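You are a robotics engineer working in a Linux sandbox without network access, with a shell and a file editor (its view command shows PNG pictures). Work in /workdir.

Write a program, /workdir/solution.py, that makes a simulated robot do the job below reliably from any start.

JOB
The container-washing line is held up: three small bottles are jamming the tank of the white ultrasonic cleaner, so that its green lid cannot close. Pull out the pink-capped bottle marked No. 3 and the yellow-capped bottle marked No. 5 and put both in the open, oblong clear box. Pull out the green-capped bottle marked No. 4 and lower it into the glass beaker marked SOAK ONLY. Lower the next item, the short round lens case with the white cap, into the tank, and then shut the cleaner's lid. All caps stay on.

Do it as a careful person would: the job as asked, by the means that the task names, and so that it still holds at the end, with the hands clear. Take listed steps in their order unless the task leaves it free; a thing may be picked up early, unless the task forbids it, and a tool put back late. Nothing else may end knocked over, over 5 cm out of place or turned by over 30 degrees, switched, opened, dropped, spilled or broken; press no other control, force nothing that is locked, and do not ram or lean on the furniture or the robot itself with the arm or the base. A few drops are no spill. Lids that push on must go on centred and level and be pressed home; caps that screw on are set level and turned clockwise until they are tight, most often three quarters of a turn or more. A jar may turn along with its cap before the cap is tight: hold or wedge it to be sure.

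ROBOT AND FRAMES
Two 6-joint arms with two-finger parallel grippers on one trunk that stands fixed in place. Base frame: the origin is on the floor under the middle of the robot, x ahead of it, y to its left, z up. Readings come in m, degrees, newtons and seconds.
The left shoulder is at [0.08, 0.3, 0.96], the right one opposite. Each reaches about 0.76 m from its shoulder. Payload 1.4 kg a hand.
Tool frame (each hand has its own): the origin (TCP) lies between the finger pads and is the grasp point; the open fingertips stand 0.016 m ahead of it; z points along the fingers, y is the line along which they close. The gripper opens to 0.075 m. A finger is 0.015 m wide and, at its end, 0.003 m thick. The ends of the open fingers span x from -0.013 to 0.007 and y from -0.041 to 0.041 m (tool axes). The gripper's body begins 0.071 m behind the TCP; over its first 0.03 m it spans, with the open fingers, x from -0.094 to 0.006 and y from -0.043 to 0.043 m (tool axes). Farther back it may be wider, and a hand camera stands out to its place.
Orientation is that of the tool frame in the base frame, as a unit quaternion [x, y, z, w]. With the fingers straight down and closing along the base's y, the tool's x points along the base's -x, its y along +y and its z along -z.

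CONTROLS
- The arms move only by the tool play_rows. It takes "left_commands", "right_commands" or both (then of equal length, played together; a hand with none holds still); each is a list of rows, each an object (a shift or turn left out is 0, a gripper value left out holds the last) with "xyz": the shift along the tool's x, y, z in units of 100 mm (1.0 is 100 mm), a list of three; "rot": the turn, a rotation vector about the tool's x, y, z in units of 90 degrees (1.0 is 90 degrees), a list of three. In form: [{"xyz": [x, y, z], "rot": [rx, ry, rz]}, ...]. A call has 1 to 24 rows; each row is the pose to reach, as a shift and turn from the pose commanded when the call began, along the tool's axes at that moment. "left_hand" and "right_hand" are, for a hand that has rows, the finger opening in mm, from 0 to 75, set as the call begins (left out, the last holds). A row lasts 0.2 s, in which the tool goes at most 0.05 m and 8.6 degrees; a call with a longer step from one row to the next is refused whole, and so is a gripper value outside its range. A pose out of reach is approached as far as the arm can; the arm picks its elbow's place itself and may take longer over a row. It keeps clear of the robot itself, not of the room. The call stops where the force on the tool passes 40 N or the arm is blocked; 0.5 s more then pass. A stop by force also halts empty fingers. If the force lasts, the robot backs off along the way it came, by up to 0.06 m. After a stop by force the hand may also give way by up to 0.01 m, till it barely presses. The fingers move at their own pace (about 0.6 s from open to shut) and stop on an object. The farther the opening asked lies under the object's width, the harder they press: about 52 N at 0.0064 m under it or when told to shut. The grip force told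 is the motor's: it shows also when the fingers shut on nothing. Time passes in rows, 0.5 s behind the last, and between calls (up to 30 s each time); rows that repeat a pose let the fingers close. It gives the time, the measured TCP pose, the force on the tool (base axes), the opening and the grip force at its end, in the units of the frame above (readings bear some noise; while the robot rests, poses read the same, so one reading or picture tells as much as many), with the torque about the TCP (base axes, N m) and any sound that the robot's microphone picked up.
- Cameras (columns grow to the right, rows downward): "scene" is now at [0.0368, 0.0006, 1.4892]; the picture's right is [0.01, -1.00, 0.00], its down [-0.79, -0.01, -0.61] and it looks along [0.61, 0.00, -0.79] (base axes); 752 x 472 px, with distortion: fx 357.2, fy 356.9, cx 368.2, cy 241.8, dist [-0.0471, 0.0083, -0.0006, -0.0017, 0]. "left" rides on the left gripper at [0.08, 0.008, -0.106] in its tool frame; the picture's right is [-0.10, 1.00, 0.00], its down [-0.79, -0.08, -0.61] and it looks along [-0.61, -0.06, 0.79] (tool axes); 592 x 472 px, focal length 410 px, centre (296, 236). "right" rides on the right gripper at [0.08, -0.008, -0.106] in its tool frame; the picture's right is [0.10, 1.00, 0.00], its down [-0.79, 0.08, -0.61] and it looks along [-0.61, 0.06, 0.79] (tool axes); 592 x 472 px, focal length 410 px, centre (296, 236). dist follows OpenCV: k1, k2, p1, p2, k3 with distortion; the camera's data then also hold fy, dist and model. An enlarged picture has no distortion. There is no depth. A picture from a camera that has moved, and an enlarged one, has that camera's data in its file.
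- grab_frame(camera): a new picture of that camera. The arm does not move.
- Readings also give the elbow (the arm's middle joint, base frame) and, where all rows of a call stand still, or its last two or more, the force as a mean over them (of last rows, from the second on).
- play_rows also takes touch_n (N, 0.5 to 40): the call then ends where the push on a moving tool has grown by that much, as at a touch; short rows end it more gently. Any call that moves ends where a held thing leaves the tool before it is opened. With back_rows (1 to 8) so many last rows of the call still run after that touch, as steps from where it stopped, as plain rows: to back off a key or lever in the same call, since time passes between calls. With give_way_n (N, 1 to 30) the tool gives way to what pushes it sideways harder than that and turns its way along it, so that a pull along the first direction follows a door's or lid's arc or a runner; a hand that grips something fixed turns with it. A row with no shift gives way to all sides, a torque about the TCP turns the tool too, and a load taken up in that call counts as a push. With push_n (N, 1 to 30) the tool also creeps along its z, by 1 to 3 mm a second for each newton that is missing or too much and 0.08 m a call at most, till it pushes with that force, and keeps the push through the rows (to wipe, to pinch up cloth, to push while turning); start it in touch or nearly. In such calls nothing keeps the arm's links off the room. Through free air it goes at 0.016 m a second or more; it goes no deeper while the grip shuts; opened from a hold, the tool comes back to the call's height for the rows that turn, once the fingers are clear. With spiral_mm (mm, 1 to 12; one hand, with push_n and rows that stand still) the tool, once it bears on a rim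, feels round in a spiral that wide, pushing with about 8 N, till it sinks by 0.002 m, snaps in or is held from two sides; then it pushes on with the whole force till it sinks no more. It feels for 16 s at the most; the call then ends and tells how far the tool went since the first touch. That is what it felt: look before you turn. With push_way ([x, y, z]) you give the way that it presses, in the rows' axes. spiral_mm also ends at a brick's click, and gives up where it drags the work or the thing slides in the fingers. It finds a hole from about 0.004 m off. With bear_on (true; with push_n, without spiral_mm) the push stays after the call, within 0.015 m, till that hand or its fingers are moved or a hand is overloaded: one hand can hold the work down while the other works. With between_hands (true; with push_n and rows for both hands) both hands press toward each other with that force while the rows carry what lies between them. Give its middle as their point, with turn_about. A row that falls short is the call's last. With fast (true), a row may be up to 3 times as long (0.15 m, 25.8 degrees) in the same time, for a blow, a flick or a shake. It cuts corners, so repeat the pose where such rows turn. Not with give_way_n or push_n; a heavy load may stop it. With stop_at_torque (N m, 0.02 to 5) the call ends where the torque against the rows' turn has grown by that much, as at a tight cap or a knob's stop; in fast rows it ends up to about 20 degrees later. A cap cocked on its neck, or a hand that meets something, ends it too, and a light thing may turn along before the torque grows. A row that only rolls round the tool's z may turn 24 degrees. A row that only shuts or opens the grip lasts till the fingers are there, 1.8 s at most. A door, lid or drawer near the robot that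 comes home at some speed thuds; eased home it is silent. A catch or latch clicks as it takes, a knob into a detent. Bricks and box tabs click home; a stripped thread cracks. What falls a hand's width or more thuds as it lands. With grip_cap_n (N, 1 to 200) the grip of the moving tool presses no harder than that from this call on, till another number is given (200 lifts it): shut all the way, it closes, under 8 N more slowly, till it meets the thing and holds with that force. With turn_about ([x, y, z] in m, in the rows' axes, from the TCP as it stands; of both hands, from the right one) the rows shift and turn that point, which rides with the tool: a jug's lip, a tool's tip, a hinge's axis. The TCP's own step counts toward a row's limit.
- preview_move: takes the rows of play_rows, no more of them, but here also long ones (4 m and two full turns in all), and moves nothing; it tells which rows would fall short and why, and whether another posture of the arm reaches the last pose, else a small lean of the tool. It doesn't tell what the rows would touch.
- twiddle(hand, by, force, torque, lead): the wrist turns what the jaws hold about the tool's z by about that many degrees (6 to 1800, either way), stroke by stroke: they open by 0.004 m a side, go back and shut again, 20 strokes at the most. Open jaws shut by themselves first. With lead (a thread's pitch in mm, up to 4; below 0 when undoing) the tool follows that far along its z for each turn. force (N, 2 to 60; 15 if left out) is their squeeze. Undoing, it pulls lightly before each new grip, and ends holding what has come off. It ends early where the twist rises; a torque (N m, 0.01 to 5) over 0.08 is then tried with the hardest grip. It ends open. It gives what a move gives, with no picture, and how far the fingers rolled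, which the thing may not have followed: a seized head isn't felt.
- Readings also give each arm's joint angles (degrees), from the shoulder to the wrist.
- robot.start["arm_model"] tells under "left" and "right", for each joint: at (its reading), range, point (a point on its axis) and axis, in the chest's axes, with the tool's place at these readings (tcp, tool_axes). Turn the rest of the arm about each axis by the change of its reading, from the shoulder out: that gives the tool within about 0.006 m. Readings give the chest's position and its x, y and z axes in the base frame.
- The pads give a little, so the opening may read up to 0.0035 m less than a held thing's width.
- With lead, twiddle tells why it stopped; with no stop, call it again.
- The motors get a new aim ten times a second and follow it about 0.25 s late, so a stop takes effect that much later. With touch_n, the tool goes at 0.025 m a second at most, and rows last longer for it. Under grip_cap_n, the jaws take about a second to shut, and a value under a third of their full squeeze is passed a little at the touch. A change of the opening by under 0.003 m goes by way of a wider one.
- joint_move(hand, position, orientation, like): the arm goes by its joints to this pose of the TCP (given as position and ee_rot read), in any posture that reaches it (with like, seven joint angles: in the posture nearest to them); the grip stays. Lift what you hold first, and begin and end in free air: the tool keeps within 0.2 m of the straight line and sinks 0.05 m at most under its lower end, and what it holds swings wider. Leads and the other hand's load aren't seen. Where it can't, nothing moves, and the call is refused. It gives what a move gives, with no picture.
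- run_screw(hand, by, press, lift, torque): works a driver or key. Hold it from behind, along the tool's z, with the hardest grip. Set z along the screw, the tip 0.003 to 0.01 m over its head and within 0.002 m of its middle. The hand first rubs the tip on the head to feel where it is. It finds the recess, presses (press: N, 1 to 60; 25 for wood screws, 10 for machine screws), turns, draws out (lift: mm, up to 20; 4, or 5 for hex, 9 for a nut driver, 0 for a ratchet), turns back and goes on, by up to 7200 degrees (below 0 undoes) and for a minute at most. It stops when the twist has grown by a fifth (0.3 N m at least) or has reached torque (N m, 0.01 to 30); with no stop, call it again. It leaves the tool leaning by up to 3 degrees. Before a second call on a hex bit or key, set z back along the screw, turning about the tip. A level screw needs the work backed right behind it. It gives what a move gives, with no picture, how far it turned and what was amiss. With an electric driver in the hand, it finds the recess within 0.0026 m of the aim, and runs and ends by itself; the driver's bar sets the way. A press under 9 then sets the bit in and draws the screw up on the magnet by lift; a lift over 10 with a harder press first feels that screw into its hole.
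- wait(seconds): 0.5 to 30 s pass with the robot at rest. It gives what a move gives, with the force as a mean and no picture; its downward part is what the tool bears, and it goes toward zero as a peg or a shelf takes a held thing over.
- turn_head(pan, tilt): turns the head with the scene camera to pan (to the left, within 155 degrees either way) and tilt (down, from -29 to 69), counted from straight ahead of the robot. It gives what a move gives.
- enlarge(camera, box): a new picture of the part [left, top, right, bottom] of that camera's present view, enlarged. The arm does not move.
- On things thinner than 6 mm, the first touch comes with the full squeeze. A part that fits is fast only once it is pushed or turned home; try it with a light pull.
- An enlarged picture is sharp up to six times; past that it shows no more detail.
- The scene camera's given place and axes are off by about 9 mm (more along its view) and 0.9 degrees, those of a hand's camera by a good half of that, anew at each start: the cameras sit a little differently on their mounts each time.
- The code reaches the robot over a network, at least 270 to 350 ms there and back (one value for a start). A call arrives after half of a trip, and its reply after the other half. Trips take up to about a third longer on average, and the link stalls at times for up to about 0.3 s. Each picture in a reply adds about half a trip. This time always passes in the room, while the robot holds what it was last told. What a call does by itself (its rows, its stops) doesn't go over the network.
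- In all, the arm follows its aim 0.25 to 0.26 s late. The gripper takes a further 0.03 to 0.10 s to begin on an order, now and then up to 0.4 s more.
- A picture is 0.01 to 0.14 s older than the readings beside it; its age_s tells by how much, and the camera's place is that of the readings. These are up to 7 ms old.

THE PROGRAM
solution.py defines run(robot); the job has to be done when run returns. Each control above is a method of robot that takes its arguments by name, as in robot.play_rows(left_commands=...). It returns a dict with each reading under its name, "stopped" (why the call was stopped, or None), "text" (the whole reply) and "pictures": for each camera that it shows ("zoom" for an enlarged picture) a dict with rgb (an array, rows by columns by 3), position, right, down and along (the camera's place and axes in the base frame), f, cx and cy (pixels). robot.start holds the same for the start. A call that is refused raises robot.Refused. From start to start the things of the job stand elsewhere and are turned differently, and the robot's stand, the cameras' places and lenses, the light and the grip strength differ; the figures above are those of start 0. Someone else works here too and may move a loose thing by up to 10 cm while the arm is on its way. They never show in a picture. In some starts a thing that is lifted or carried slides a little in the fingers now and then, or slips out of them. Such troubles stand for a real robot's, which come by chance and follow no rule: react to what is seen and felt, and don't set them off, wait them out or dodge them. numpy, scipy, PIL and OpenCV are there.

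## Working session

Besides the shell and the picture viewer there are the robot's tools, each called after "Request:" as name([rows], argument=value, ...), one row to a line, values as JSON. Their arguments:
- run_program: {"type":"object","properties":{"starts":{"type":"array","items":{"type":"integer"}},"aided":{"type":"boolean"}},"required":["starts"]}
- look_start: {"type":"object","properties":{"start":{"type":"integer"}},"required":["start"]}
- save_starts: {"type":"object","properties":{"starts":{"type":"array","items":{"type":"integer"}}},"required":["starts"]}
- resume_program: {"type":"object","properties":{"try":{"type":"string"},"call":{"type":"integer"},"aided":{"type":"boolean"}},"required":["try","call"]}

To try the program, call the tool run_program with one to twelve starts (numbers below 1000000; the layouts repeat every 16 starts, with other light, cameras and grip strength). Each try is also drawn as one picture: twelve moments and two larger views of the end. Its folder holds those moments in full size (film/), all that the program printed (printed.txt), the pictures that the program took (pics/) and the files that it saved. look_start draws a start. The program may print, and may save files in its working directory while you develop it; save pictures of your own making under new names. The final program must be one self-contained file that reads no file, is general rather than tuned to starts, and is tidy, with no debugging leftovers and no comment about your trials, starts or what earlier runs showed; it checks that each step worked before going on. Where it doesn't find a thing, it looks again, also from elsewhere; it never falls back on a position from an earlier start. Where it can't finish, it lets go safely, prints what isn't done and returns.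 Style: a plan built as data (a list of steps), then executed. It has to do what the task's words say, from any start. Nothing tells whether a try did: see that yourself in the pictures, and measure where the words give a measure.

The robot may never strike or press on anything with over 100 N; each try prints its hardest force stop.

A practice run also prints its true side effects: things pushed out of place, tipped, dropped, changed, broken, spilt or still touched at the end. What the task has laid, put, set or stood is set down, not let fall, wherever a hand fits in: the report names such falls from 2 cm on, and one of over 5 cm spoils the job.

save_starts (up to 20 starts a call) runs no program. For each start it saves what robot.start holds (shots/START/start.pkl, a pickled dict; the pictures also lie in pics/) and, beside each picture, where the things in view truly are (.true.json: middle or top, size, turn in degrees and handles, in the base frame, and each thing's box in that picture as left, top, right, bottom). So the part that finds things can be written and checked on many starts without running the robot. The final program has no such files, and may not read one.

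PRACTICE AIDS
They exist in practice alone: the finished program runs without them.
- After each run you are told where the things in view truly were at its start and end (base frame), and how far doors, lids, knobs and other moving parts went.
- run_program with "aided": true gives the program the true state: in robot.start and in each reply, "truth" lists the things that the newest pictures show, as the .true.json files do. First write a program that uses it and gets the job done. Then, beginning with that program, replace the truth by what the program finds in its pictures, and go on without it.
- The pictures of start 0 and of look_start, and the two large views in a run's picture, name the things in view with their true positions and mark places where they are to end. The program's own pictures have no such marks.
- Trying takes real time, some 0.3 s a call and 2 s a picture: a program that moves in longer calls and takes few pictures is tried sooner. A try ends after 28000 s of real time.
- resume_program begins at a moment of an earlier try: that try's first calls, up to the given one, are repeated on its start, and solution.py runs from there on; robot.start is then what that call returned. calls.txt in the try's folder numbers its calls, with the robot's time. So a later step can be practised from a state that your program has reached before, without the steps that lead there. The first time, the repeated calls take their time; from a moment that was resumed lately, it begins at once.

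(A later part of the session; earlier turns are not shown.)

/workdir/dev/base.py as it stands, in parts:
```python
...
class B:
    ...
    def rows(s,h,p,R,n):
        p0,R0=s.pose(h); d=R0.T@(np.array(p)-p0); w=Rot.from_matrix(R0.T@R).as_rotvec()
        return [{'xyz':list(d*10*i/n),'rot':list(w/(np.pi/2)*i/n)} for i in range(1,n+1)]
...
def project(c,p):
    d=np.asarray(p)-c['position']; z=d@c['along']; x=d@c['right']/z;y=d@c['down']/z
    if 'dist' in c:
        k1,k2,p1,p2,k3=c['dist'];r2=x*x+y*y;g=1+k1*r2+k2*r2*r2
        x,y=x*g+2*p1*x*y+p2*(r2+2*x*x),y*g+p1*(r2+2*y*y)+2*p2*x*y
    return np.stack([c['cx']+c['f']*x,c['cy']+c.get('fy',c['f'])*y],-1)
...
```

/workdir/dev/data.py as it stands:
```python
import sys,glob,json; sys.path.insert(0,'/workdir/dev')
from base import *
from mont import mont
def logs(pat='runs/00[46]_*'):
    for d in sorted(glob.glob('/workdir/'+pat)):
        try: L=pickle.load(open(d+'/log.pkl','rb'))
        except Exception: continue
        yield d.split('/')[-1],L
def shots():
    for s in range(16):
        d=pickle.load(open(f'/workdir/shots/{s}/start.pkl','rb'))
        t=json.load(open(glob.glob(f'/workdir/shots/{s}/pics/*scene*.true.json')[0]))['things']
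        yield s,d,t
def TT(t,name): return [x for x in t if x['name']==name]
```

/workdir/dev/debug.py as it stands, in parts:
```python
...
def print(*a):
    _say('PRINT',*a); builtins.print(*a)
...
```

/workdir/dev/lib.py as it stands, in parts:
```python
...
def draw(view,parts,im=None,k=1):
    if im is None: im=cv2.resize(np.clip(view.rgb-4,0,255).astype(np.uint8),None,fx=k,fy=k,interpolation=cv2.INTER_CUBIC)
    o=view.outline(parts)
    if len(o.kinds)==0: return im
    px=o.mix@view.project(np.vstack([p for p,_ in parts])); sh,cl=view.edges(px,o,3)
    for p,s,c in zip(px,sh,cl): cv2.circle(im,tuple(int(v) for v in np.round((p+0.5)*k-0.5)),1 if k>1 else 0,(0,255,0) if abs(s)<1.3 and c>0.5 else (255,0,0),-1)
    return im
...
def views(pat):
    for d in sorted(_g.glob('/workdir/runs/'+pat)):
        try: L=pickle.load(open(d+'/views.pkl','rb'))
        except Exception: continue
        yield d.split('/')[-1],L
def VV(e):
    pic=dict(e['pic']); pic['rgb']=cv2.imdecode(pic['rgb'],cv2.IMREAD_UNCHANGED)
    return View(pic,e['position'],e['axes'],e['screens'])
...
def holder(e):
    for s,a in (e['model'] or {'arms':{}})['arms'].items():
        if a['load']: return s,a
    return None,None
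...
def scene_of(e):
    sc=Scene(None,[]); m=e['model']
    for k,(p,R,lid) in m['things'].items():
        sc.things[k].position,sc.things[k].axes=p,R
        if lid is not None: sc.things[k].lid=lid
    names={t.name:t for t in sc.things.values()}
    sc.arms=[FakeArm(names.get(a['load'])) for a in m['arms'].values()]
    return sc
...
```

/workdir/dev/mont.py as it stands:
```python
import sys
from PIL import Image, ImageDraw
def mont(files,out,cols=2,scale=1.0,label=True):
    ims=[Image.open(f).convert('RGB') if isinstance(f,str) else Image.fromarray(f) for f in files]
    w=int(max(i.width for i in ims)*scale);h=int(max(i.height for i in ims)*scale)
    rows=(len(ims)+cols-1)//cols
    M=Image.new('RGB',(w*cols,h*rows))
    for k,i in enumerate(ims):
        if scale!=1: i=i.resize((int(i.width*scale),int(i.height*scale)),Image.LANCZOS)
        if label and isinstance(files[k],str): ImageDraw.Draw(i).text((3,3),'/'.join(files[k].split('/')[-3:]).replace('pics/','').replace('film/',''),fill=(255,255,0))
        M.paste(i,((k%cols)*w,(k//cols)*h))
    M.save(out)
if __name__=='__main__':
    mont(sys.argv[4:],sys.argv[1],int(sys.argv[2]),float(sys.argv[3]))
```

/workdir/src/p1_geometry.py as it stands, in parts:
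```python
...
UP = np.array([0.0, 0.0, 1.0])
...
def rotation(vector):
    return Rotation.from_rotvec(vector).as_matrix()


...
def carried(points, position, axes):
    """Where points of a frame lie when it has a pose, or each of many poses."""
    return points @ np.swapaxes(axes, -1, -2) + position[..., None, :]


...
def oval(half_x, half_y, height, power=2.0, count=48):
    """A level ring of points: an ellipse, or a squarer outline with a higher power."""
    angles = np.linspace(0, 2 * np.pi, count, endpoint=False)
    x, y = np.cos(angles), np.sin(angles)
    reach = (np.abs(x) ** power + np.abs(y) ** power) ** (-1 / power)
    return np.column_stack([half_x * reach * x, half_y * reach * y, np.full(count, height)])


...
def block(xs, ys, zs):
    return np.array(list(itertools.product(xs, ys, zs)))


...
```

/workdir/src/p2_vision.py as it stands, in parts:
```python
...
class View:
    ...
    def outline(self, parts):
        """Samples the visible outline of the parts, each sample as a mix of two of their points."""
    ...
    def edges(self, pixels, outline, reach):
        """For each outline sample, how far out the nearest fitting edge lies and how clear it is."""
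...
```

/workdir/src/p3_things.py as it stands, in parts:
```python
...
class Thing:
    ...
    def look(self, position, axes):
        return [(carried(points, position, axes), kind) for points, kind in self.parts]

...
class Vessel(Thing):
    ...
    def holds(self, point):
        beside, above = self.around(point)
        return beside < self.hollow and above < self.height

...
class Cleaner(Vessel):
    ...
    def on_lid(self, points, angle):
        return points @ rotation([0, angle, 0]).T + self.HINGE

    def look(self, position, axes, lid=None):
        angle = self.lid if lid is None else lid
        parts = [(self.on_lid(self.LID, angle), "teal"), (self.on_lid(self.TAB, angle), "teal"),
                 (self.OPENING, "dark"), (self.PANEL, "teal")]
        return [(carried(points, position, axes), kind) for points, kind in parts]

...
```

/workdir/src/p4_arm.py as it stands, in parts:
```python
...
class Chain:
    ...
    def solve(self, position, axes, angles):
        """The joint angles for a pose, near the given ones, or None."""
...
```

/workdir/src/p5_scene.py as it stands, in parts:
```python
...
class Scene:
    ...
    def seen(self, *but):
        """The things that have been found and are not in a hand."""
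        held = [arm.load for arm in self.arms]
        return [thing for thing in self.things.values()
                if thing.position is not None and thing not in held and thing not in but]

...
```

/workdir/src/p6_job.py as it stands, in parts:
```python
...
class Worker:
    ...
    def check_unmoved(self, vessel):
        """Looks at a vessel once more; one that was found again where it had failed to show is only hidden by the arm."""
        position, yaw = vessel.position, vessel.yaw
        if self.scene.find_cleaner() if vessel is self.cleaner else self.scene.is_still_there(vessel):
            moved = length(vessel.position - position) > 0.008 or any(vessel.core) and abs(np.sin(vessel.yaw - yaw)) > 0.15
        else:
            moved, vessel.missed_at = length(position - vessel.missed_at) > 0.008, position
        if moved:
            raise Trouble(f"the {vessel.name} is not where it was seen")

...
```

View /tmp/m.png

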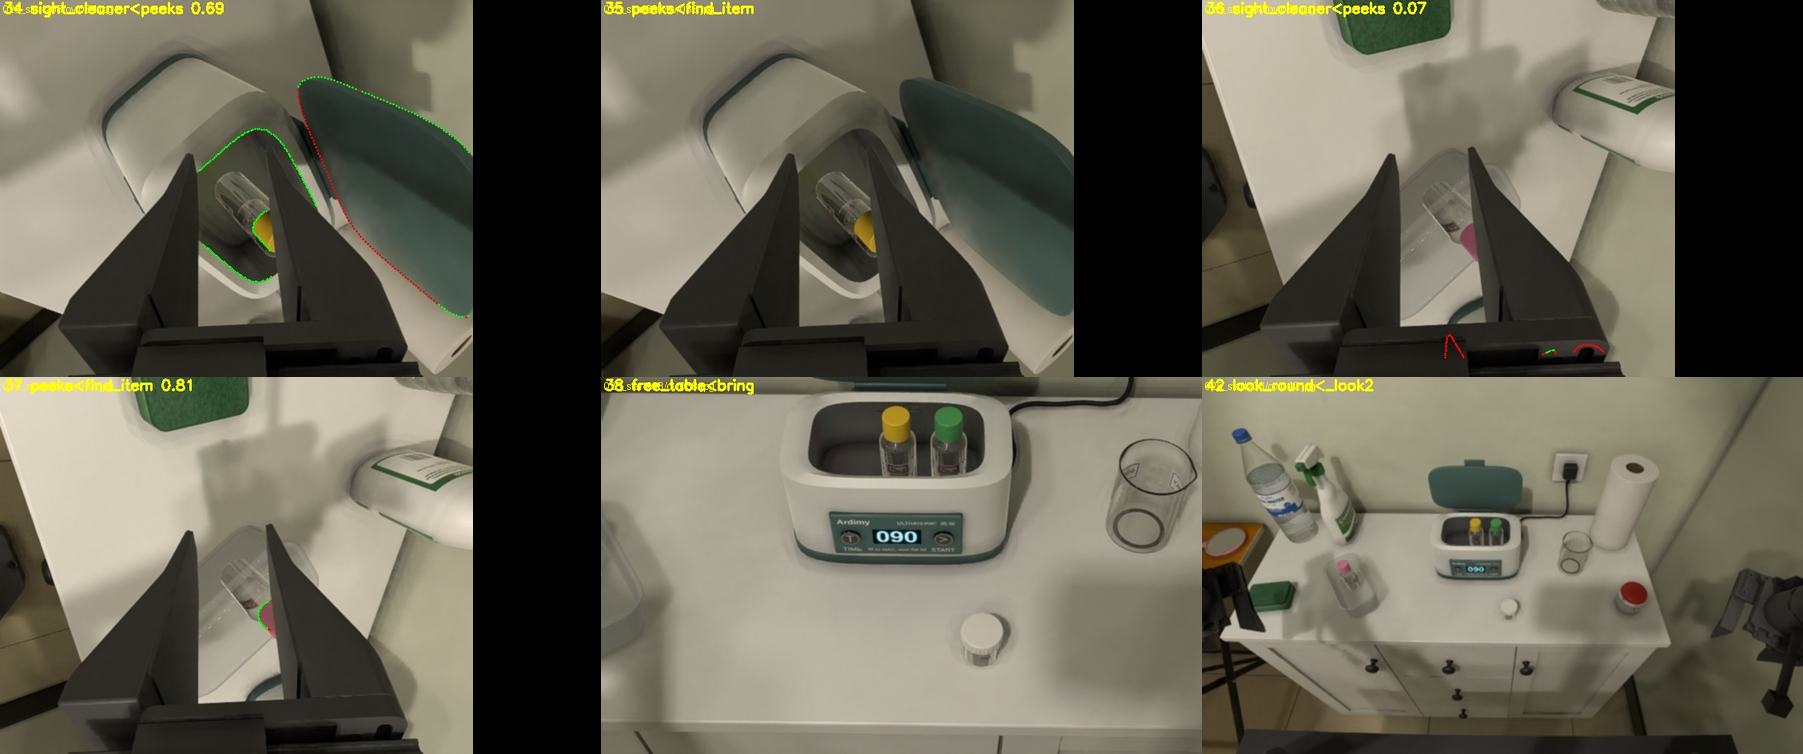

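```bash
cd /workdir && mkdir -p old/src_v2c && cp src/* old/src_v2c/ && cat dev/ed.py && grep -n "lid\b\|Trouble\|STOP\|correct" runs/025_start215/trace.txt | sed -n '/fault lid/,$p' | cut -c1-200 | head -70
```

```text
def edit(p,*pairs):
    s=open(p).read()
    for a,b in pairs:
        if isinstance(a,tuple):
            i=s.index(a[0]); j=s.index(a[1],i) if a[1] else len(s); s=s[:i]+b+s[j:]
        else:
            assert s.count(a)==1,(p,a,s.count(a)); s=s.replace(a,b)
    open(p,'w').write(s)
120: 291.0 PRINT fault lid
123: 304.5   correct right v74 q0.76 [ 6.5  4.6 -4.1] [-1.8 -0.  -0. ] off [  4.  12. -10.] [-0.8  2.7 -3.7]
125: 307.5   correct right v75 q0.80 [-0.1 -0.3 -2.7] [0.  0.  0.4] off [  4.  12. -13.] [-1.3  2.7 -3.6]
127: 309.9   correct right v76 q0.80 [-0.1 -0.  -1. ] [ 0.  -0.3  0. ] off [  4.  12. -14.] [-1.3  2.4 -3.6]
131: 335.2 PRINT lid before release [-0.0] v 78 force [1.3, 1.7, 3.4]
134: 349.2 find cleaner True v79 q0.81 [0.5952 0.0025 0.8   ] err [-6.0, 12.0, 0.0] tilt 0/0 lid -0.1 0.1s
135: 349.2 find cleaner True v81 q0.80 [0.5952 0.0025 0.8   ] err [-6.0, 13.0, 0.0] tilt 0/0 lid -0.1 0.1s
144: 365.2   correct right v88 q0.64 [-0.6 -0.1 -2. ] [-1.5 -2.1 -2.3] off [  3.  12. -16.] [ 1.4  0.3 -3.3]
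146: 368.9   correct right v89 q0.56 [-1.5  1.4  1.1] [ 0.3 -0.1 -0.5] off [  1.  13. -15.] [ 1.6  0.2 -2.8]
148: 372.3   correct right v90 q0.52 [-8.6 -8.9 -2.8] [-0.  -7.7 -0.6] off [ -7.   4. -17.] [ 1.9 -7.6 -2.7]
151: 386.7 STOP call 188 time: 386.7 | left_position: [0.2651, 0.3994, 1.0084] | left_ee_rot: [-0.204, 0.95, 0.06, 0.228] | left_contact_force: [-0.9, 0.2, -0.5] | left_wrist_torque: [-0.01, -0.02, -0
152: 386.7 PRINT Trouble (lower the lens case into the tank): the right arm was stopped: stopped in row 24 (right hand): the held thing left the tool; the commanded pose is now the measured one
155: 402.7 find cleaner True v92 q0.81 [0.5951 0.0025 0.8   ] err [-6.0, 12.0, 0.0] tilt 0/0 lid -0.1 0.1s
163: 415.3   correct right v99 q0.57 [  2.8  -1.  -13.4] [-0.1 -0.4  6.5] off [  3.  -1. -13.] [-4.8 -0.3 -4.3]
166: 425.3   correct right v100 q0.66 [-0.   8.5 -2. ] [-2.9  0.7 -4.8] off [  3.   7. -15.] [ 0.7  0.3 -3.4]
168: 429.0   correct right v101 q0.58 [-0.9  6.1  0.7] [-0.3 -0.4 -1.4] off [  2.  14. -15.] [ 2.  -0.2 -2.8]
170: 432.3   correct right v102 q0.54 [-11.2   0.9  -3.5] [ 0.3 -8.2  0. ] off [ -9.  14. -18.] [ 1.6 -8.4 -2.8]
175: 452.1 STOP call 219 time: 452.1 | left_position: [0.2653, 0.3994, 1.0086] | left_ee_rot: [-0.203, 0.95, 0.061, 0.228] | left_contact_force: [-0.8, -0.7, -0.9] | left_wrist_torque: [0.02, -0.01, -
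176: 452.1 PRINT Trouble (lower the lens case into the tank): the right arm was stopped: stopped in row 3 (right hand): the held thing left the tool; the commanded pose is now the measured one
179: 468.5 find cleaner True v104 q0.78 [0.5945 0.0021 0.8   ] err [-6.0, 12.0, 0.0] tilt 0/0 lid -0.1 0.1s
187: 481.0   correct right v111 q0.58 [  1.8  -1.  -13.3] [-0.1 -0.6  6.3] off [  2.  -1. -13.] [-4.7 -0.4 -4.3]
190: 491.1   correct right v112 q0.65 [1.8 7.3 0.8] [-2.7  1.9 -4.3] off [  4.   6. -13.] [ 0.4  1.4 -3.6]
192: 493.9   correct right v113 q0.56 [-2.   6.2 -1.8] [-0.3 -1.6 -1.5] off [  2.  13. -14.] [ 1.7 -0.2 -2.9]
194: 497.1   correct right v114 q0.54 [-11.5   1.3  -3. ] [ 0.2 -7.9 -0.4] off [-10.  14. -17.] [ 1.7 -8.1 -2.7]
196: 508.3 PRINT Trouble (lower the lens case into the tank): the fingers closed to 0 mm, which is not the lid's tab
199: 524.1 find cleaner True v116 q0.79 [0.594 0.002 0.8  ] err [-6.0, 12.0, 0.0] tilt 0/0 lid -0.1 0.1s
207: 536.6   correct right v123 q0.59 [  1.   -3.7 -12.7] [ 0.  -0.4  6.6] off [  1.  -4. -13.] [-5.  -0.3 -4.3]
210: 546.5   correct right v124 q0.67 [2.3 9.2 0.7] [-3.   2.1 -4.4] off [  3.   5. -12.] [ 0.3  1.6 -3.8]
212: 549.2   correct right v125 q0.56 [-1.9  6.7 -2.3] [-0.1 -1.9 -1.5] off [  1.  12. -14.] [ 1.5 -0.3 -2.9]
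214: 552.4   correct right v126 q0.52 [-11.5   1.5  -3.4] [ 0.3 -7.9 -0.1] off [-10.  14. -18.] [ 1.2 -8.2 -2.9]
217: 568.4 STOP call 275 time: 568.4 | left_position: [0.2653, 0.3995, 1.0087] | left_ee_rot: [-0.203, 0.95, 0.061, 0.228] | left_contact_force: [-0.7, -0.9, -0.5] | left_wrist_torque: [-0.01, 0.02, -
218: 568.4 PRINT Trouble (lower the lens case into the tank): the right arm was stopped: stopped in row 4 (right hand): the held thing left the tool; the commanded pose is now the measured one
221: 584.5 find cleaner True v128 q0.79 [0.5934 0.0016 0.8   ] err [-6.0, 13.0, 0.0] tilt 0/0 lid -0.1 0.1s
229: 597.0   correct right v135 q0.58 [  1.7  -1.  -12.8] [-0.1 -0.2  6.1] off [  2.  -1. -13.] [-4.6 -0.1 -4. ]
232: 607.0   correct right v136 q0.65 [ 2.3  8.  -0.3] [-3.   1.6 -4.2] off [  4.   7. -13.] [ 0.5  1.4 -3.6]
234: 610.6   correct right v137 q0.56 [-1.7  6.2 -1.3] [-0.1 -1.3 -1.4] off [  2.  13. -14.] [ 1.7  0.  -2.9]
236: 613.8   correct right v138 q0.52 [-10.9  -8.2  -3. ] [ 0.2 -7.8 -0.6] off [ -9.   5. -17.] [ 2.  -7.8 -2.6]
239: 627.9 STOP call 303 time: 627.9 | left_position: [0.2652, 0.3996, 1.0086] | left_ee_rot: [-0.203, 0.95, 0.061, 0.228] | left_contact_force: [-0.2, 0.0, -0.5] | left_wrist_torque: [-0.02, 0.0, 0.0
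240: 627.9 PRINT Trouble (lower the lens case into the tank): the right arm was stopped: stopped in row 24 (right hand): the held thing left the tool; the commanded pose is now the measured one
243: 644.0 find cleaner True v140 q0.79 [0.5932 0.0016 0.8   ] err [-6.0, 13.0, 0.0] tilt 0/0 lid -0.1 0.1s
251: 656.6   correct right v147 q0.57 [  2.1  -1.1 -13.3] [-0.  -0.4  6.2] off [  2.  -1. -13.] [-4.7 -0.3 -4.1]
254: 666.7   correct right v148 q0.66 [ 2.2  7.7 -0.2] [-3.   1.6 -4.3] off [  4.   7. -13.] [ 0.6  1.3 -3.6]
256: 670.3   correct right v149 q0.58 [-1.5  5.7 -1. ] [ 0.1 -1.1 -0.9] off [  3.  12. -14.] [ 1.2  0.1 -2.9]
258: 673.7   correct right v150 q0.54 [-10.8  -7.8  -3. ] [ 0.  -7.6 -0.7] off [ -8.   4. -17.] [ 1.6 -7.5 -2.7]
261: 688.3 STOP call 331 time: 688.3 | left_position: [0.2652, 0.3995, 1.0086] | left_ee_rot: [-0.203, 0.95, 0.061, 0.228] | left_contact_force: [0.3, -0.7, -0.2] | left_wrist_torque: [-0.01, -0.02, 0
262: 688.3 PRINT Trouble (lower the lens case into the tank): the right arm was stopped: stopped in row 24 (right hand): the held thing left the tool; the commanded pose is now the measured one
265: 704.3 PRINT Not done: lower the lens case into the tank; check that everything is in its place; shut the cleaner's lid
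```

```bash
cd /workdir && python3 dev/mont.py /tmp/m.png 3 0.9 runs/025_start215/ov/08[89].jpg runs/025_start215/ov/090.jpg runs/025_start215/ov/099.jpg runs/025_start215/ov/10[12].jpg; grep -h "correct" runs/025_start2{08,10,11}/trace.txt | awk '{q=substr($5,2); if (q<0.62) print}' | cut -c1-150
```

```text
 276.0   correct right v85 q0.55 [-4.9  6.5  3.6] [0. 0. 0.] off [-14.   4. -10.] [-1.3  4.1  4.6]
 370.1   correct left v104 q0.57 [-0.5  3.3  2.5] [-0.7 -0.3 -1.8] off [-11.   3.  -3.] [ 3.  -2.6  2.5]
 373.6   correct left v105 q0.58 [-6.7  0.8 -3.3] [-0.6 -7.2 -1.6] off [-18.   4.  -6.] [ 4.7 -9.8  3.1]
 417.3   correct left v114 q0.52 [-5.4 13.4 -0.9] [-1.6 -2.8 -7.4] off [-5. 13. -1.] [ 5.9 -3.2  4.5]
 431.0   correct left v116 q0.58 [ 0.4 -0.6  1.7] [-0.1 -1.3 -0.5] off [-11.  12.  -4.] [ 3.7 -2.9  2.7]
 434.3   correct left v117 q0.54 [-15.6   8.    2.7] [-3.1 -4.9 -7.7] off [-26.  20.  -2.] [11.6 -7.8  5.3]
 467.9   correct left v126 q0.54 [-5.7 13.2 -1. ] [-1.5 -2.8 -7.2] off [-6. 13. -1.] [ 5.6 -3.2  4.4]
 481.8   correct left v128 q0.57 [0.4 2.3 2.9] [-0.6 -0.8 -2.2] off [-10.   3.  -4.] [ 3.2 -2.6  2.7]
 485.2   correct left v129 q0.58 [-8.7  0.5 -3.1] [-0.6 -7.9 -1.5] off [-19.   3.  -7.] [  4.8 -10.5   3.1]
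 528.5   correct left v138 q0.53 [-5.3 13.6 -1. ] [-1.5 -3.  -7.3] off [-5. 14. -1.] [ 5.7 -3.4  4.5]
 542.0   correct left v140 q0.58 [ 0.1 -1.4  2.7] [ 0.  -0.7 -0.3] off [-11.  12.  -4.] [ 3.5 -2.6  2.8]
 545.5   correct left v141 q0.56 [-8.2 -8.  -2.2] [-0.6 -7.4 -1.3] off [-19.   4.  -7.] [  5.1 -10.    3. ]
 589.4   correct left v150 q0.53 [-6.4 12.7 -0.6] [-1.4 -2.8 -7. ] off [-6. 13. -1.] [ 5.5 -3.1  4.4]
 602.1   correct left v152 q0.52 [-1.9 -2.  -6.7] [-0.5 -6.5 -1.6] off [-20.   6.  -8.] [ 4.7 -7.6  2.9]
 605.5   correct left v153 q0.53 [ 7.1 -2.6  7.3] [0.3 4.9 0.8] off [-13.   4.  -1.] [ 3.8 -2.8  2.7]
 664.5   correct left v160 q0.55 [-0.6 -2.1  0.8] [ 0. -0.  0.] off [-11.  11.  -0.] [ 3.8 -2.8  2.7]
 197.7   correct right v61 q0.58 [ 1.4 -3.1  2.5] [-0.  0.  0.] off [-9.  6. -2.] [-0.5  1.8 -5.6]
 290.6   correct right v80 q0.58 [-2.   3.7 -1.9] [-0.4 -1.5 -1.6] off [-10.  15.  -7.] [ 2.2 -0.7 -5.4]
 293.8   correct right v81 q0.58 [-8.4 -6.7 -3.2] [ 0.2 -7.1 -0.1] off [-18.   8. -10.] [ 1.9 -7.9 -5.3]
 350.6   correct right v92 q0.58 [-3.4 -5.9 -0. ] [ 1.5 -0.3  2.4] off [-15.   2.  -1.] [-2.2  1.2 -6.4]
 405.2   correct right v99 q0.53 [-1.6 -1.  -5.3] [-0.  0. -0.] off [-16.   3. -14.] [ 0.8 -6.1 -5.5]
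 407.9   correct right v100 q0.52 [4.5 0.3 5.2] [-0.  0. -0.] off [-11.   4.  -9.] [ 0.8 -6.1 -5.5]
 196.3   correct right v61 q0.36 [-1.1  2.9  3. ] [-0. -0.  0.] off [-5. -1.  1.] [ 0.   0.5 -0.1]
 294.2   correct left v80 q0.57 [1.9 2.4 1.4] [-0.8 -0.4 -1.9] off [ -0.   2. -12.] [ 2.4 -0.4  2.2]
 297.6   correct left v81 q0.57 [-1.9 -2.3  0.3] [ 0.1 -3.   0.5] off [ -2.   0. -12.] [ 2.  -3.4  2. ]
 352.6   correct left v88 q0.56 [ 3.1 -1.9  3.4] [ 0.  0. -0.] off [ -2.   9. -12.] [ 2.  -3.4  2. ]
```

View /tmp/m.png

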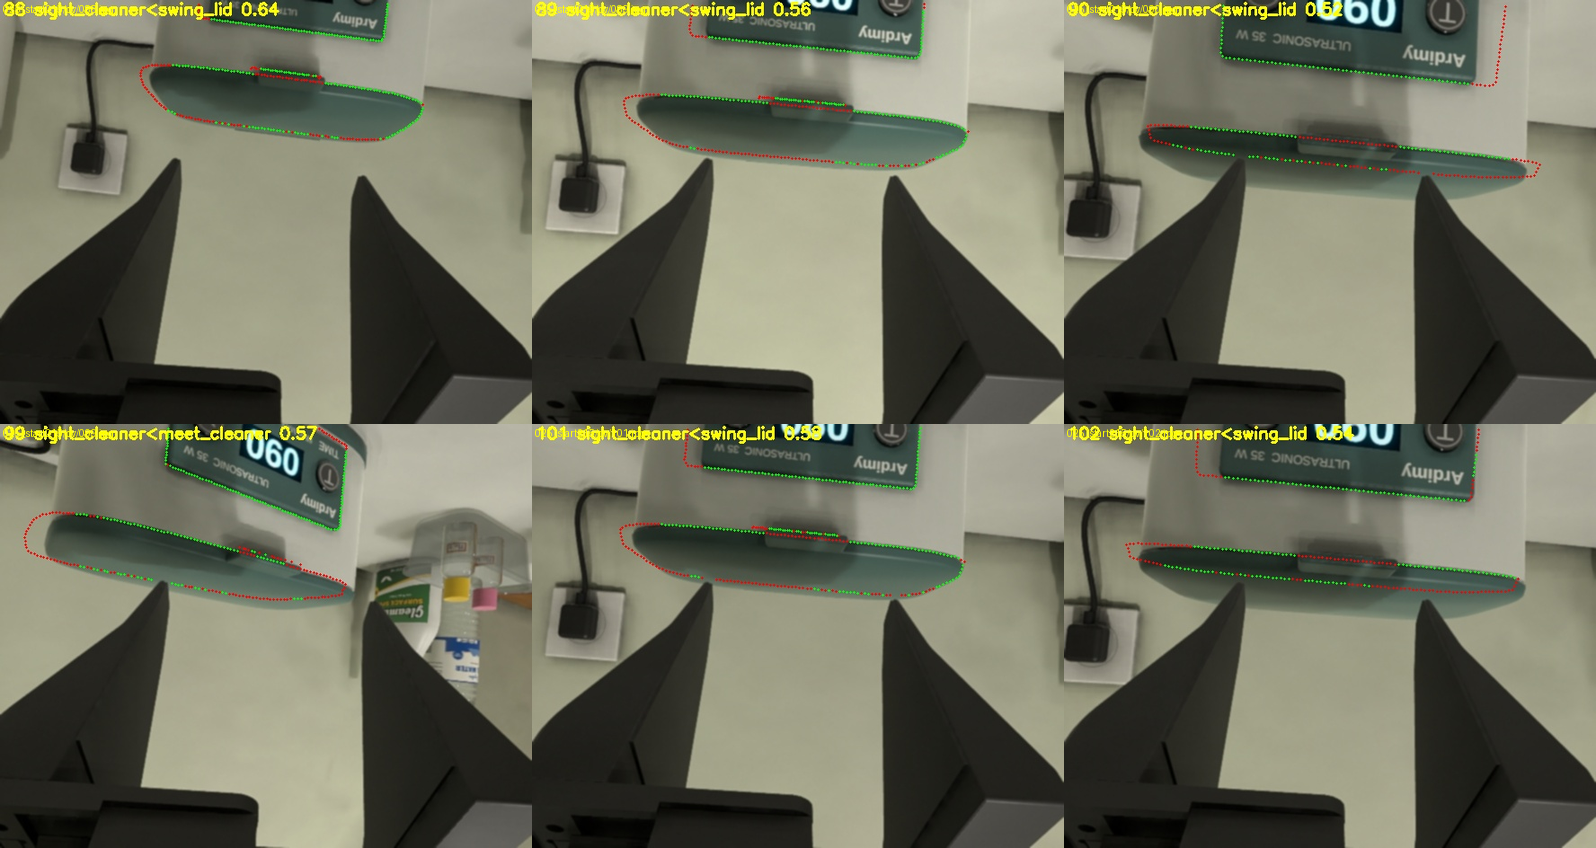

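```bash
cd /workdir && cat dev/lib.py && ls shots | head -3 && python3 - <<'E'
import json,glob
f=sorted(glob.glob('shots/*/pics/*scene.true.json'))[0]
d=json.load(open(f))
for t in (d if isinstance(d,list) else d.get('things',d)):
    if 'clean' in t['name'] or 'key' in t['name'] or 'button' in t['name']: print(t)
E
```

```text
import sys; sys.path.insert(0,'/workdir/dev')
from data import *
import glob as _g
for _f in sorted(_g.glob('/workdir/src/p*.py')): exec(compile(open(_f).read(),_f,'exec'))
def V(pic): return View(pic,np.array(pic['position'],float),np.column_stack([pic['right'],pic['down'],pic['along']]))
def draw(view,parts,im=None,k=1):
    if im is None: im=cv2.resize(np.clip(view.rgb-4,0,255).astype(np.uint8),None,fx=k,fy=k,interpolation=cv2.INTER_CUBIC)
    o=view.outline(parts)
    if len(o.kinds)==0: return im
    px=o.mix@view.project(np.vstack([p for p,_ in parts])); sh,cl=view.edges(px,o,3)
    for p,s,c in zip(px,sh,cl): cv2.circle(im,tuple(int(v) for v in np.round((p+0.5)*k-0.5)),1 if k>1 else 0,(0,255,0) if abs(s)<1.3 and c>0.5 else (255,0,0),-1)
    return im
def crop(view,im,p,h,k=1):
    u,v=np.round(view.project(np.array(p))*k).astype(int); im=cv2.copyMakeBorder(im,h,h,h,h,0); u=np.clip(u,0,im.shape[1]-2*h);v=np.clip(v,0,im.shape[0]-2*h)
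    return im[v:v+2*h,u:u+2*h].copy()
def tool(e,h):
    s=e['state'] if 'state' in e else e
    return np.array(s[h+'_position']),Rot.from_quat(s[h+'_ee_rot']).as_matrix()
np.set_printoptions(suppress=True,linewidth=200,precision=4)
def views(pat):
    for d in sorted(_g.glob('/workdir/runs/'+pat)):
        try: L=pickle.load(open(d+'/views.pkl','rb'))
        except Exception: continue
        yield d.split('/')[-1],L
def VV(e):
    pic=dict(e['pic']); pic['rgb']=cv2.imdecode(pic['rgb'],cv2.IMREAD_UNCHANGED)
    return View(pic,e['position'],e['axes'],e['screens'])
def pose_of(e,side):
    a=e['model']['arms'][side]; p,R=tool(e,side); return p+a['offset'],R@a['twist']
def holder(e):
    for s,a in (e['model'] or {'arms':{}})['arms'].items():
        if a['load']: return s,a
    return None,None
class FakeArm:
    def __init__(s,load=None): s.load=load
def scene_of(e):
    sc=Scene(None,[]); m=e['model']
    for k,(p,R,lid) in m['things'].items():
        sc.things[k].position,sc.things[k].axes=p,R
        if lid is not None: sc.things[k].lid=lid
    names={t.name:t for t in sc.things.values()}
    sc.arms=[FakeArm(names.get(a['load'])) for a in m['arms'].values()]
    return sc
def centre_of(v,z=0.84): return v.on_level(v.centre*0+v.size/2,z)
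0
1
10
{'name': 'ultrasonic cleaner', 'centre': [0.602, 0.04, 0.859], 'size': [0.214, 0.138, 0.118], 'yaw': -90.0, 'tilt': 0, 'foot_top_z': [0.8, 0.918], 'box': [304, 172, 399, 245]}
{'name': 'ultrasonic cleaner lid', 'centre': [0.667, 0.04, 0.99], 'handles': [[0.665, 0.04, 1.062]], 'moves': 'turns', 'axis': [0.0, 1.0, 0.0], 'pivot': [0.668, 0.04, 0.922], 'now': 88.0, 'shut_open': [0.0, 105.0], 'box': [300, 118, 400, 173]}
{'name': 'ultrasonic cleaner time key', 'centre': [0.532, 0.084, 0.853], 'handles': [[0.53, 0.084, 0.853]], 'moves': 'slides', 'axis': [1.0, 0.0, 0.0], 'now': -0.0, 'shut_open': [0.0, 0.002], 'box': [329, 231, 338, 237]}
{'name': 'ultrasonic cleaner start key', 'centre': [0.532, -0.004, 0.853], 'handles': [[0.53, -0.004, 0.853]], 'moves': 'slides', 'axis': [1.0, 0.0, 0.0], 'now': -0.0, 'shut_open': [0.0, 0.002], 'box': [366, 230, 375, 237]}
```

```bash
cd /workdir && cat > /tmp/ba.py <<'E'
import sys; sys.path.insert(0,'/workdir/dev')
from lib import *
from scipy.optimize import least_squares
# shared: panel xfront, halfw, zlow, ztop ; lid halfx, halfy, zlow, ztop, centre x ; top inset
P0=np.array([-0.0718,0.0605,0.032,0.0885,0.0632,0.1076,-0.0021,0.0039,0.0678,0.0016,0.0479,0.0815,0.1176])
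names='px pw pz0 pz1 lx ly lz0 lz1 lc inset ox oy oz'.split()
def parts_of(P,cl,vp):
    panel=block([P[0],-0.0662],[-P[1],P[1]],[P[2],P[3]])
    lid=np.vstack([oval(P[4],P[5],P[6],4.6),oval(P[4]-P[9],P[5]-P[9],P[7],4.6)])-[P[8],0,0]
    op=oval(P[10],P[11],P[12],4.6)
    parts=[(cl.on_lid(lid,cl.lid),'teal'),(cl.on_lid(cl.TAB,cl.lid),'teal'),(op,'dark'),(panel,'teal')]
    x,_,z=(vp-cl.position)@cl.axes
    return [(carried(p,cl.position,cl.axes),k) for (p,k),on in zip(parts,[1,1,z>cl.height and cl.lid>0.5,x<-0.09]) if on]
E=[]
for pat in ('025*','024*'):
  for name,L in views(pat):
    for i,e in enumerate(L):
        if e['tag'].startswith('view<sight_cleaner') or 'sight_cleaner' in e['tag']:
            sc=scene_of(e)
            if sc.cleaner.lid<0.05: E.append((name,i,e,sc))
print(len(E)); 
for name,i,e,sc in E: print(name,i,e['tag'],end='; ')
pickle.dump([(n,i) for n,i,_,_ in E],open('/tmp/shut.pkl','wb'))
ims=[]
for name,i,e,sc in E[:60:5]:
    v=VV(e); ims.append(draw(v,parts_of(P0,sc.cleaner,v.position)))
from mont import mont
mont(ims,'/tmp/m.png',4,0.75)
E
python3 /tmp/ba.py
```

```text
118
025_start208 103 sight_cleaner<swing_lid; 025_start208 104 sight_cleaner<swing_lid; 025_start208 105 sight_cleaner<swing_lid; 025_start208 114 sight_cleaner<meet_cleaner; 025_start208 115 sight_cleaner<swing_lid; 025_start208 116 sight_cleaner<swing_lid; 025_start208 117 sight_cleaner<swing_lid; 025_start208 126 sight_cleaner<meet_cleaner; 025_start208 127 sight_cleaner<swing_lid; 025_start208 128 sight_cleaner<swing_lid; 025_start208 129 sight_cleaner<swing_lid; 025_start208 138 sight_cleaner<meet_cleaner; 025_start208 139 sight_cleaner<swing_lid; 025_start208 140 sight_cleaner<swing_lid; 025_start208 141 sight_cleaner<swing_lid; 025_start208 150 sight_cleaner<meet_cleaner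; 025_start208 151 sight_cleaner<swing_lid; 025_start208 152 sight_cleaner<swing_lid; 025_start208 153 sight_cleaner<swing_lid; 025_start210 79 sight_cleaner<swing_lid; 025_start210 80 sight_cleaner<swing_lid; 025_start210 81 sight_cleaner<swing_lid; 025_start210 90 sight_cleaner<meet_cleaner; 025_start210 91 sight_cleaner<swing_lid; 025_start210 92 sight_cleaner<swing_lid; 025_start210 93 sight_cleaner<swing_lid; 025_start211 79 sight_cleaner<swing_lid; 025_start211 80 sight_cleaner<swing_lid; 025_start211 81 sight_cleaner<swing_lid; 025_start215 88 sight_cleaner<swing_lid; 025_start215 89 sight_cleaner<swing_lid; 025_start215 90 sight_cleaner<swing_lid; 025_start215 99 sight_cleaner<meet_cleaner; 025_start215 100 sight_cleaner<swing_lid; 025_start215 101 sight_cleaner<swing_lid; 025_start215 102 sight_cleaner<swing_lid; 025_start215 111 sight_cleaner<meet_cleaner; 025_start215 112 sight_cleaner<swing_lid; 025_start215 113 sight_cleaner<swing_lid; 025_start215 114 sight_cleaner<swing_lid; 025_start215 123 sight_cleaner<meet_cleaner; 025_start215 124 sight_cleaner<swing_lid; 025_start215 125 sight_cleaner<swing_lid; 025_start215 126 sight_cleaner<swing_lid; 025_start215 135 sight_cleaner<meet_cleaner; 025_start215 136 sight_cleaner<swing_lid; 025_start215 137 sight_cleaner<swing_lid; 025_start215 138 sight_cleaner<swing_lid; 025_start215 147 sight_cleaner<meet_cleaner; 025_start215 148 sight_cleaner<swing_lid; 025_start215 149 sight_cleaner<swing_lid; 025_start215 150 sight_cleaner<swing_lid; 024_start208 82 sight_cleaner<swing_lid; 024_start208 83 sight_cleaner<swing_lid; 024_start208 84 sight_cleaner<swing_lid; 024_start208 93 sight_cleaner<swing_lid; 024_start208 94 sight_cleaner<swing_lid; 024_start208 103 sight_cleaner<meet_cleaner; 024_start208 104 sight_cleaner<swing_lid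; 024_start208 105 sight_cleaner<swing_lid; 024_start208 114 sight_cleaner<meet_cleaner; 024_start208 115 sight_cleaner<swing_lid; 024_start208 116 sight_cleaner<swing_lid; 024_start208 117 sight_cleaner<swing_lid; 024_start208 126 sight_cleaner<meet_cleaner; 024_start208 127 sight_cleaner<meet_cleaner; 024_start208 136 sight_cleaner<meet_cleaner; 024_start208 137 sight_cleaner<meet_cleaner; 024_start210 85 sight_cleaner<swing_lid; 024_start210 86 sight_cleaner<swing_lid; 024_start210 87 sight_cleaner<swing_lid; 024_start210 96 sight_cleaner<swing_lid; 024_start210 105 sight_cleaner<meet_cleaner; 024_start210 106 sight_cleaner<swing_lid; 024_start210 115 sight_cleaner<meet_cleaner; 024_start210 116 sight_cleaner<swing_lid; 024_start210 125 sight_cleaner<meet_cleaner; 024_start210 126 sight_cleaner<swing_lid; 024_start210 135 sight_cleaner<meet_cleaner; 024_start210 136 sight_cleaner<swing_lid; 024_start211 80 sight_cleaner<swing_lid; 024_start211 81 sight_cleaner<swing_lid; 024_start211 82 sight_cleaner<swing_lid; 024_start211 91 sight_cleaner<swing_lid; 024_start211 92 sight_cleaner<swing_lid; 024_start211 93 sight_cleaner<swing_lid; 024_start211 102 sight_cleaner<meet_cleaner; 024_start211 103 sight_cleaner<swing_lid; 024_start211 104 sight_cleaner<swing_lid; 024_start211 105 sight_cleaner<swing_lid; 024_start211 114 sight_cleaner<meet_cleaner; 024_start211 115 sight_cleaner<swing_lid; 024_start211 116 sight_cleaner<swing_lid; 024_start211 117 sight_cleaner<swing_lid; 024_start211 126 sight_cleaner<meet_cleaner; 024_start211 127 sight_cleaner<meet_cleaner; 024_start211 128 sight_cleaner<swing_lid; 024_start211 129 sight_cleaner<swing_lid; 024_start211 130 sight_cleaner<swing_lid; 024_start211 139 sight_cleaner<meet_cleaner; 024_start211 140 sight_cleaner<meet_cleaner;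 024_start211 141 sight_cleaner<swing_lid; 024_start211 142 sight_cleaner<swing_lid; 024_start211 143 sight_cleaner<swing_lid; 024_start215 87 sight_cleaner<swing_lid; 024_start215 88 sight_cleaner<swing_lid; 024_start215 89 sight_cleaner<swing_lid; 024_start215 98 sight_cleaner<swing_lid; 024_start215 99 sight_cleaner<swing_lid; 024_start215 100 sight_cleaner<swing_lid; 024_start215 109 sight_cleaner<meet_cleaner; 024_start215 110 sight_cleaner<meet_cleaner; 024_start215 119 sight_cleaner<meet_cleaner; 024_start215 120 sight_cleaner<meet_cleaner; 024_start215 129 sight_cleaner<meet_cleaner; 024_start215 130 sight_cleaner<meet_cleaner; 024_start215 139 sight_cleaner<meet_cleaner; 024_start215 140 sight_cleaner<meet_cleaner; 
```

View /tmp/m.png

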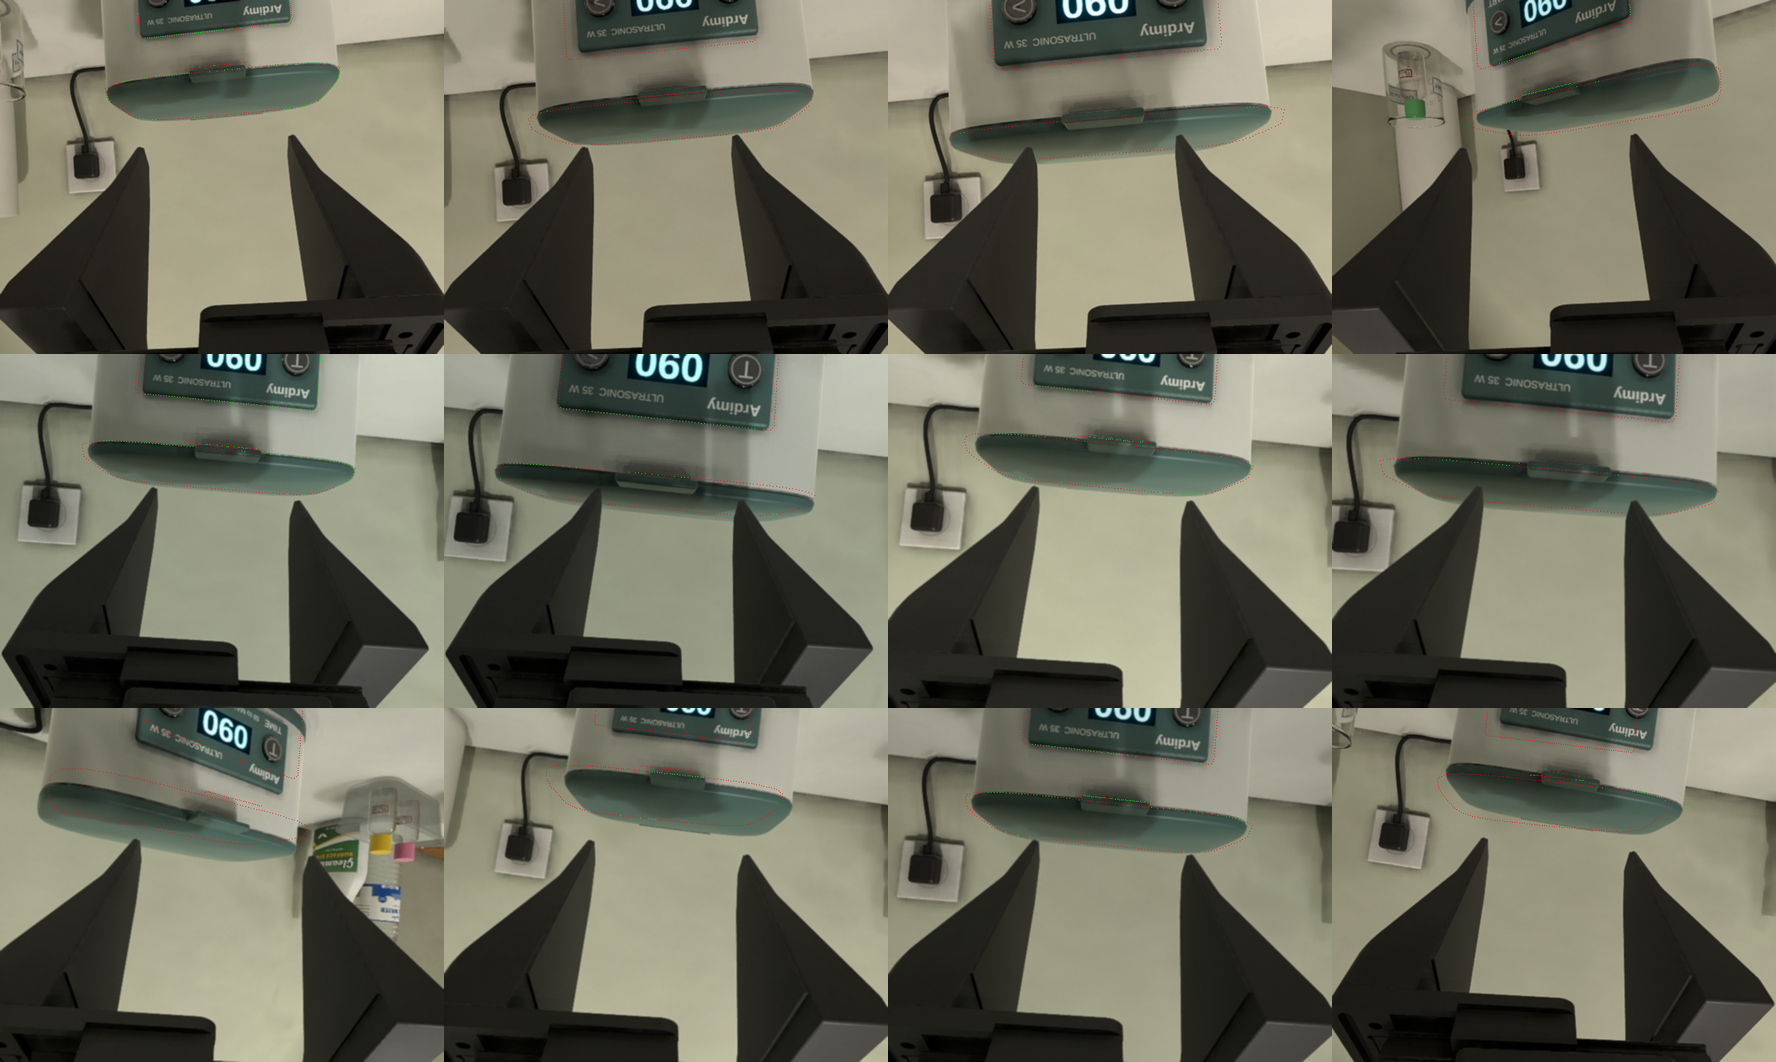

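```bash
cd /workdir && cat > /tmp/ba.py <<'E'
import sys; sys.path.insert(0,'/workdir/dev')
from lib import *
from mont import mont
names='px pw pz0 pz1 lx ly lz0 lz1 lc inset dz dins ox oy oz tabx tabw tz0 tz1'.split()
P0=np.array([-0.0718,0.0585,0.032,0.087,0.0632,0.1076,-0.0021,0.0039,0.0678,0.0016,0.009,0.012,0.0479,0.0815,0.1176,-0.1464,0.0218,0.0002,0.0027])
SP=np.array([.002,.003,.003,.003,.001,.0002,.002,.002,.001,.001,.004,.006,.0005,.0005,.0003,.001,.0005,.002,.002])
def parts_of(P,cl,vp,lid):
    panel=block([P[0],-0.0662],[-P[1],P[1]],[P[2],P[3]])
    L=np.vstack([oval(P[4],P[5],P[6],4.6),oval(P[4]-P[9],P[5]-P[9],P[7],4.6),oval(P[4]-P[11],P[5]-P[11],P[10],4.6)])-[P[8],0,0]
    op=oval(P[12],P[13],P[14],4.6); tab=block([P[15],-0.125],[-P[16],P[16]],[P[17],P[18]])
    parts=[(cl.on_lid(L,lid),'teal'),(cl.on_lid(tab,lid),'teal'),(op,'dark'),(panel,'teal')]
    x,_,z=(vp-cl.position)@cl.axes
    return [(carried(p,cl.position,cl.axes),k) for (p,k),on in zip(parts,[1,1,z>cl.height and cl.lid>0.5,x<-0.09]) if on]
E=[]
shut={'025_start208':[103,104,105,114,115,116],'025_start210':[79,80,81,90,91,93],'025_start211':[79,80,81],'025_start215':[88,89,90,99,100,101]}
for name,L in views('025*'):
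    for i in shut[name]: E.append((name,i,L[i],'shut'))
    heads=[i for i,e in enumerate(L) if e['tag'].startswith('view<find_cleaner') or e['tag'].startswith('find_cleaner')]
    for i in heads[:1]+heads[-1:]: E.append((name,i,L[i],'head'))
    op=[i for i,e in enumerate(L[:75]) if 'sight_cleaner' in e['tag'] and holder(e)[0] is None and e['model']['things']['cleaner'][2]>1]
    for i in op[:1]+op[-3:]: E.append((name,i,L[i],'open'))
D=[]
for name,i,e,kind in E:
    sc=scene_of(e); v=VV(e); cl=sc.cleaner
    if kind=='shut': cl.lid=0.0
    occ=[(t.look(t.position,t.axes)[0][0],None) for t in sc.seen() if isinstance(t,Item) and t.colour and cl.holds(t.middle)]
    D.append(dict(v=v,cl=cl,kind=kind,q=np.zeros(7),occ=occ,piv=cl.position+0.12*UP,name=(name,i)))
SQ=np.array([.012]*3+[.04]*3+[0.01])
def shape(d,P,q):
    t=rotation(q[3:6]); lid=d['cl'].lid+(q[6] if d['cl'].lid>0.5 else -d['cl'].lid)
    return [((p-d['piv']-q[:3])@t+d['piv'],k) for p,k in d['occ']+parts_of(P,d['cl'],d['v'].position,lid)]
P=P0.copy(); n=len(P)
for it,reach in enumerate([30,30,20,20,14,10,10,6,6,4,3,3,2,2]):
    N=n+7*len(D); A=np.zeros((N,N)); b=np.zeros(N); rows=[]
    for k,d in enumerate(D):
        v=d['v']; o=v.outline(shape(d,P,d['q']))
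        px=lambda P,q:o.mix@v.project(np.vstack([p for p,_ in shape(d,P,q)]))
        p0=px(P,d['q']); sh,cl=v.edges(p0,o,reach)
        J=np.column_stack([((px(P+0.01*c,d['q'])-p0)*o.normals).sum(1) for c in np.diag(SP)]+[((px(P,d['q']+0.01*c)-p0)*o.normals).sum(1) for c in np.diag(SQ)])/0.01
        rows.append((J,sh,cl,np.r_[np.arange(n),n+7*k+np.arange(7)]))
    step=np.zeros(N); prior=np.r_[(P0-P)/SP,np.concatenate([-d['q']/SQ for d in D])]
    for tol in np.geomspace(reach,max(0.8,reach/3),5):
        A=np.eye(N); b=prior.copy()
        if it<2: A[:n,:n]+=1e4*np.eye(n)
        for J,sh,cl,ix in rows:
            w=0.1*cl/(1+((sh-J@step[ix])/tol)**2)**2
            A[np.ix_(ix,ix)]+=(J.T*w)@J; b[ix]+=(J.T*w)@sh
        step=np.linalg.solve(A,b)
    P=P+step[:n]*SP
    for k,d in enumerate(D): d['q']=d['q']+step[n+7*k:n+7*k+7]*SQ; J,sh,cl,ix=rows[k]; d['Q']=np.mean(cl*(np.abs(sh-J@step[ix])<1.3))
print({a:round(float(b),4) for a,b in zip(names,P)})
for kind in('shut','head','open'): print(kind,np.round([d['Q'] for d in D if d['kind']==kind],2))
mont([draw(d['v'],shape(d,P,d['q']),k=1) for d in D if d['kind']=='shut'][::4],'/tmp/m.png',3,0.9)
E
time python3 /tmp/ba.py
```

```text
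{'px': -0.072, 'pw': 0.0599, 'pz0': 0.016, 'pz1': 0.0879, 'lx': 0.0637, 'ly': 0.1077, 'lz0': -0.0009, 'lz1': 0.0043, 'lc': 0.0678, 'inset': 0.0013, 'dz': 0.0023, 'dins': -0.0, 'ox': 0.0482, 'oy': 0.0814, 'oz': 0.1176, 'tabx': -0.1469, 'tabw': 0.0218, 'tz0': 0.0013, 'tz1': 0.0011}
shut [0.65 0.61 0.61 0.49 0.69 0.62 0.72 0.6  0.62 0.59 0.76 0.67 0.7  0.63 0.6  0.68 0.59 0.58 0.57 0.73 0.61]
head [0.74 0.7  0.69 0.64 0.69 0.67 0.74 0.67]
open [0.79 0.   0.81 0.74 0.71 0.75 0.8  0.79 0.81 0.74 0.78 0.79 0.2  0.79 0.8  0.75]
real	0m6.244s
user	0m5.991s
sys	0m0.457s
```

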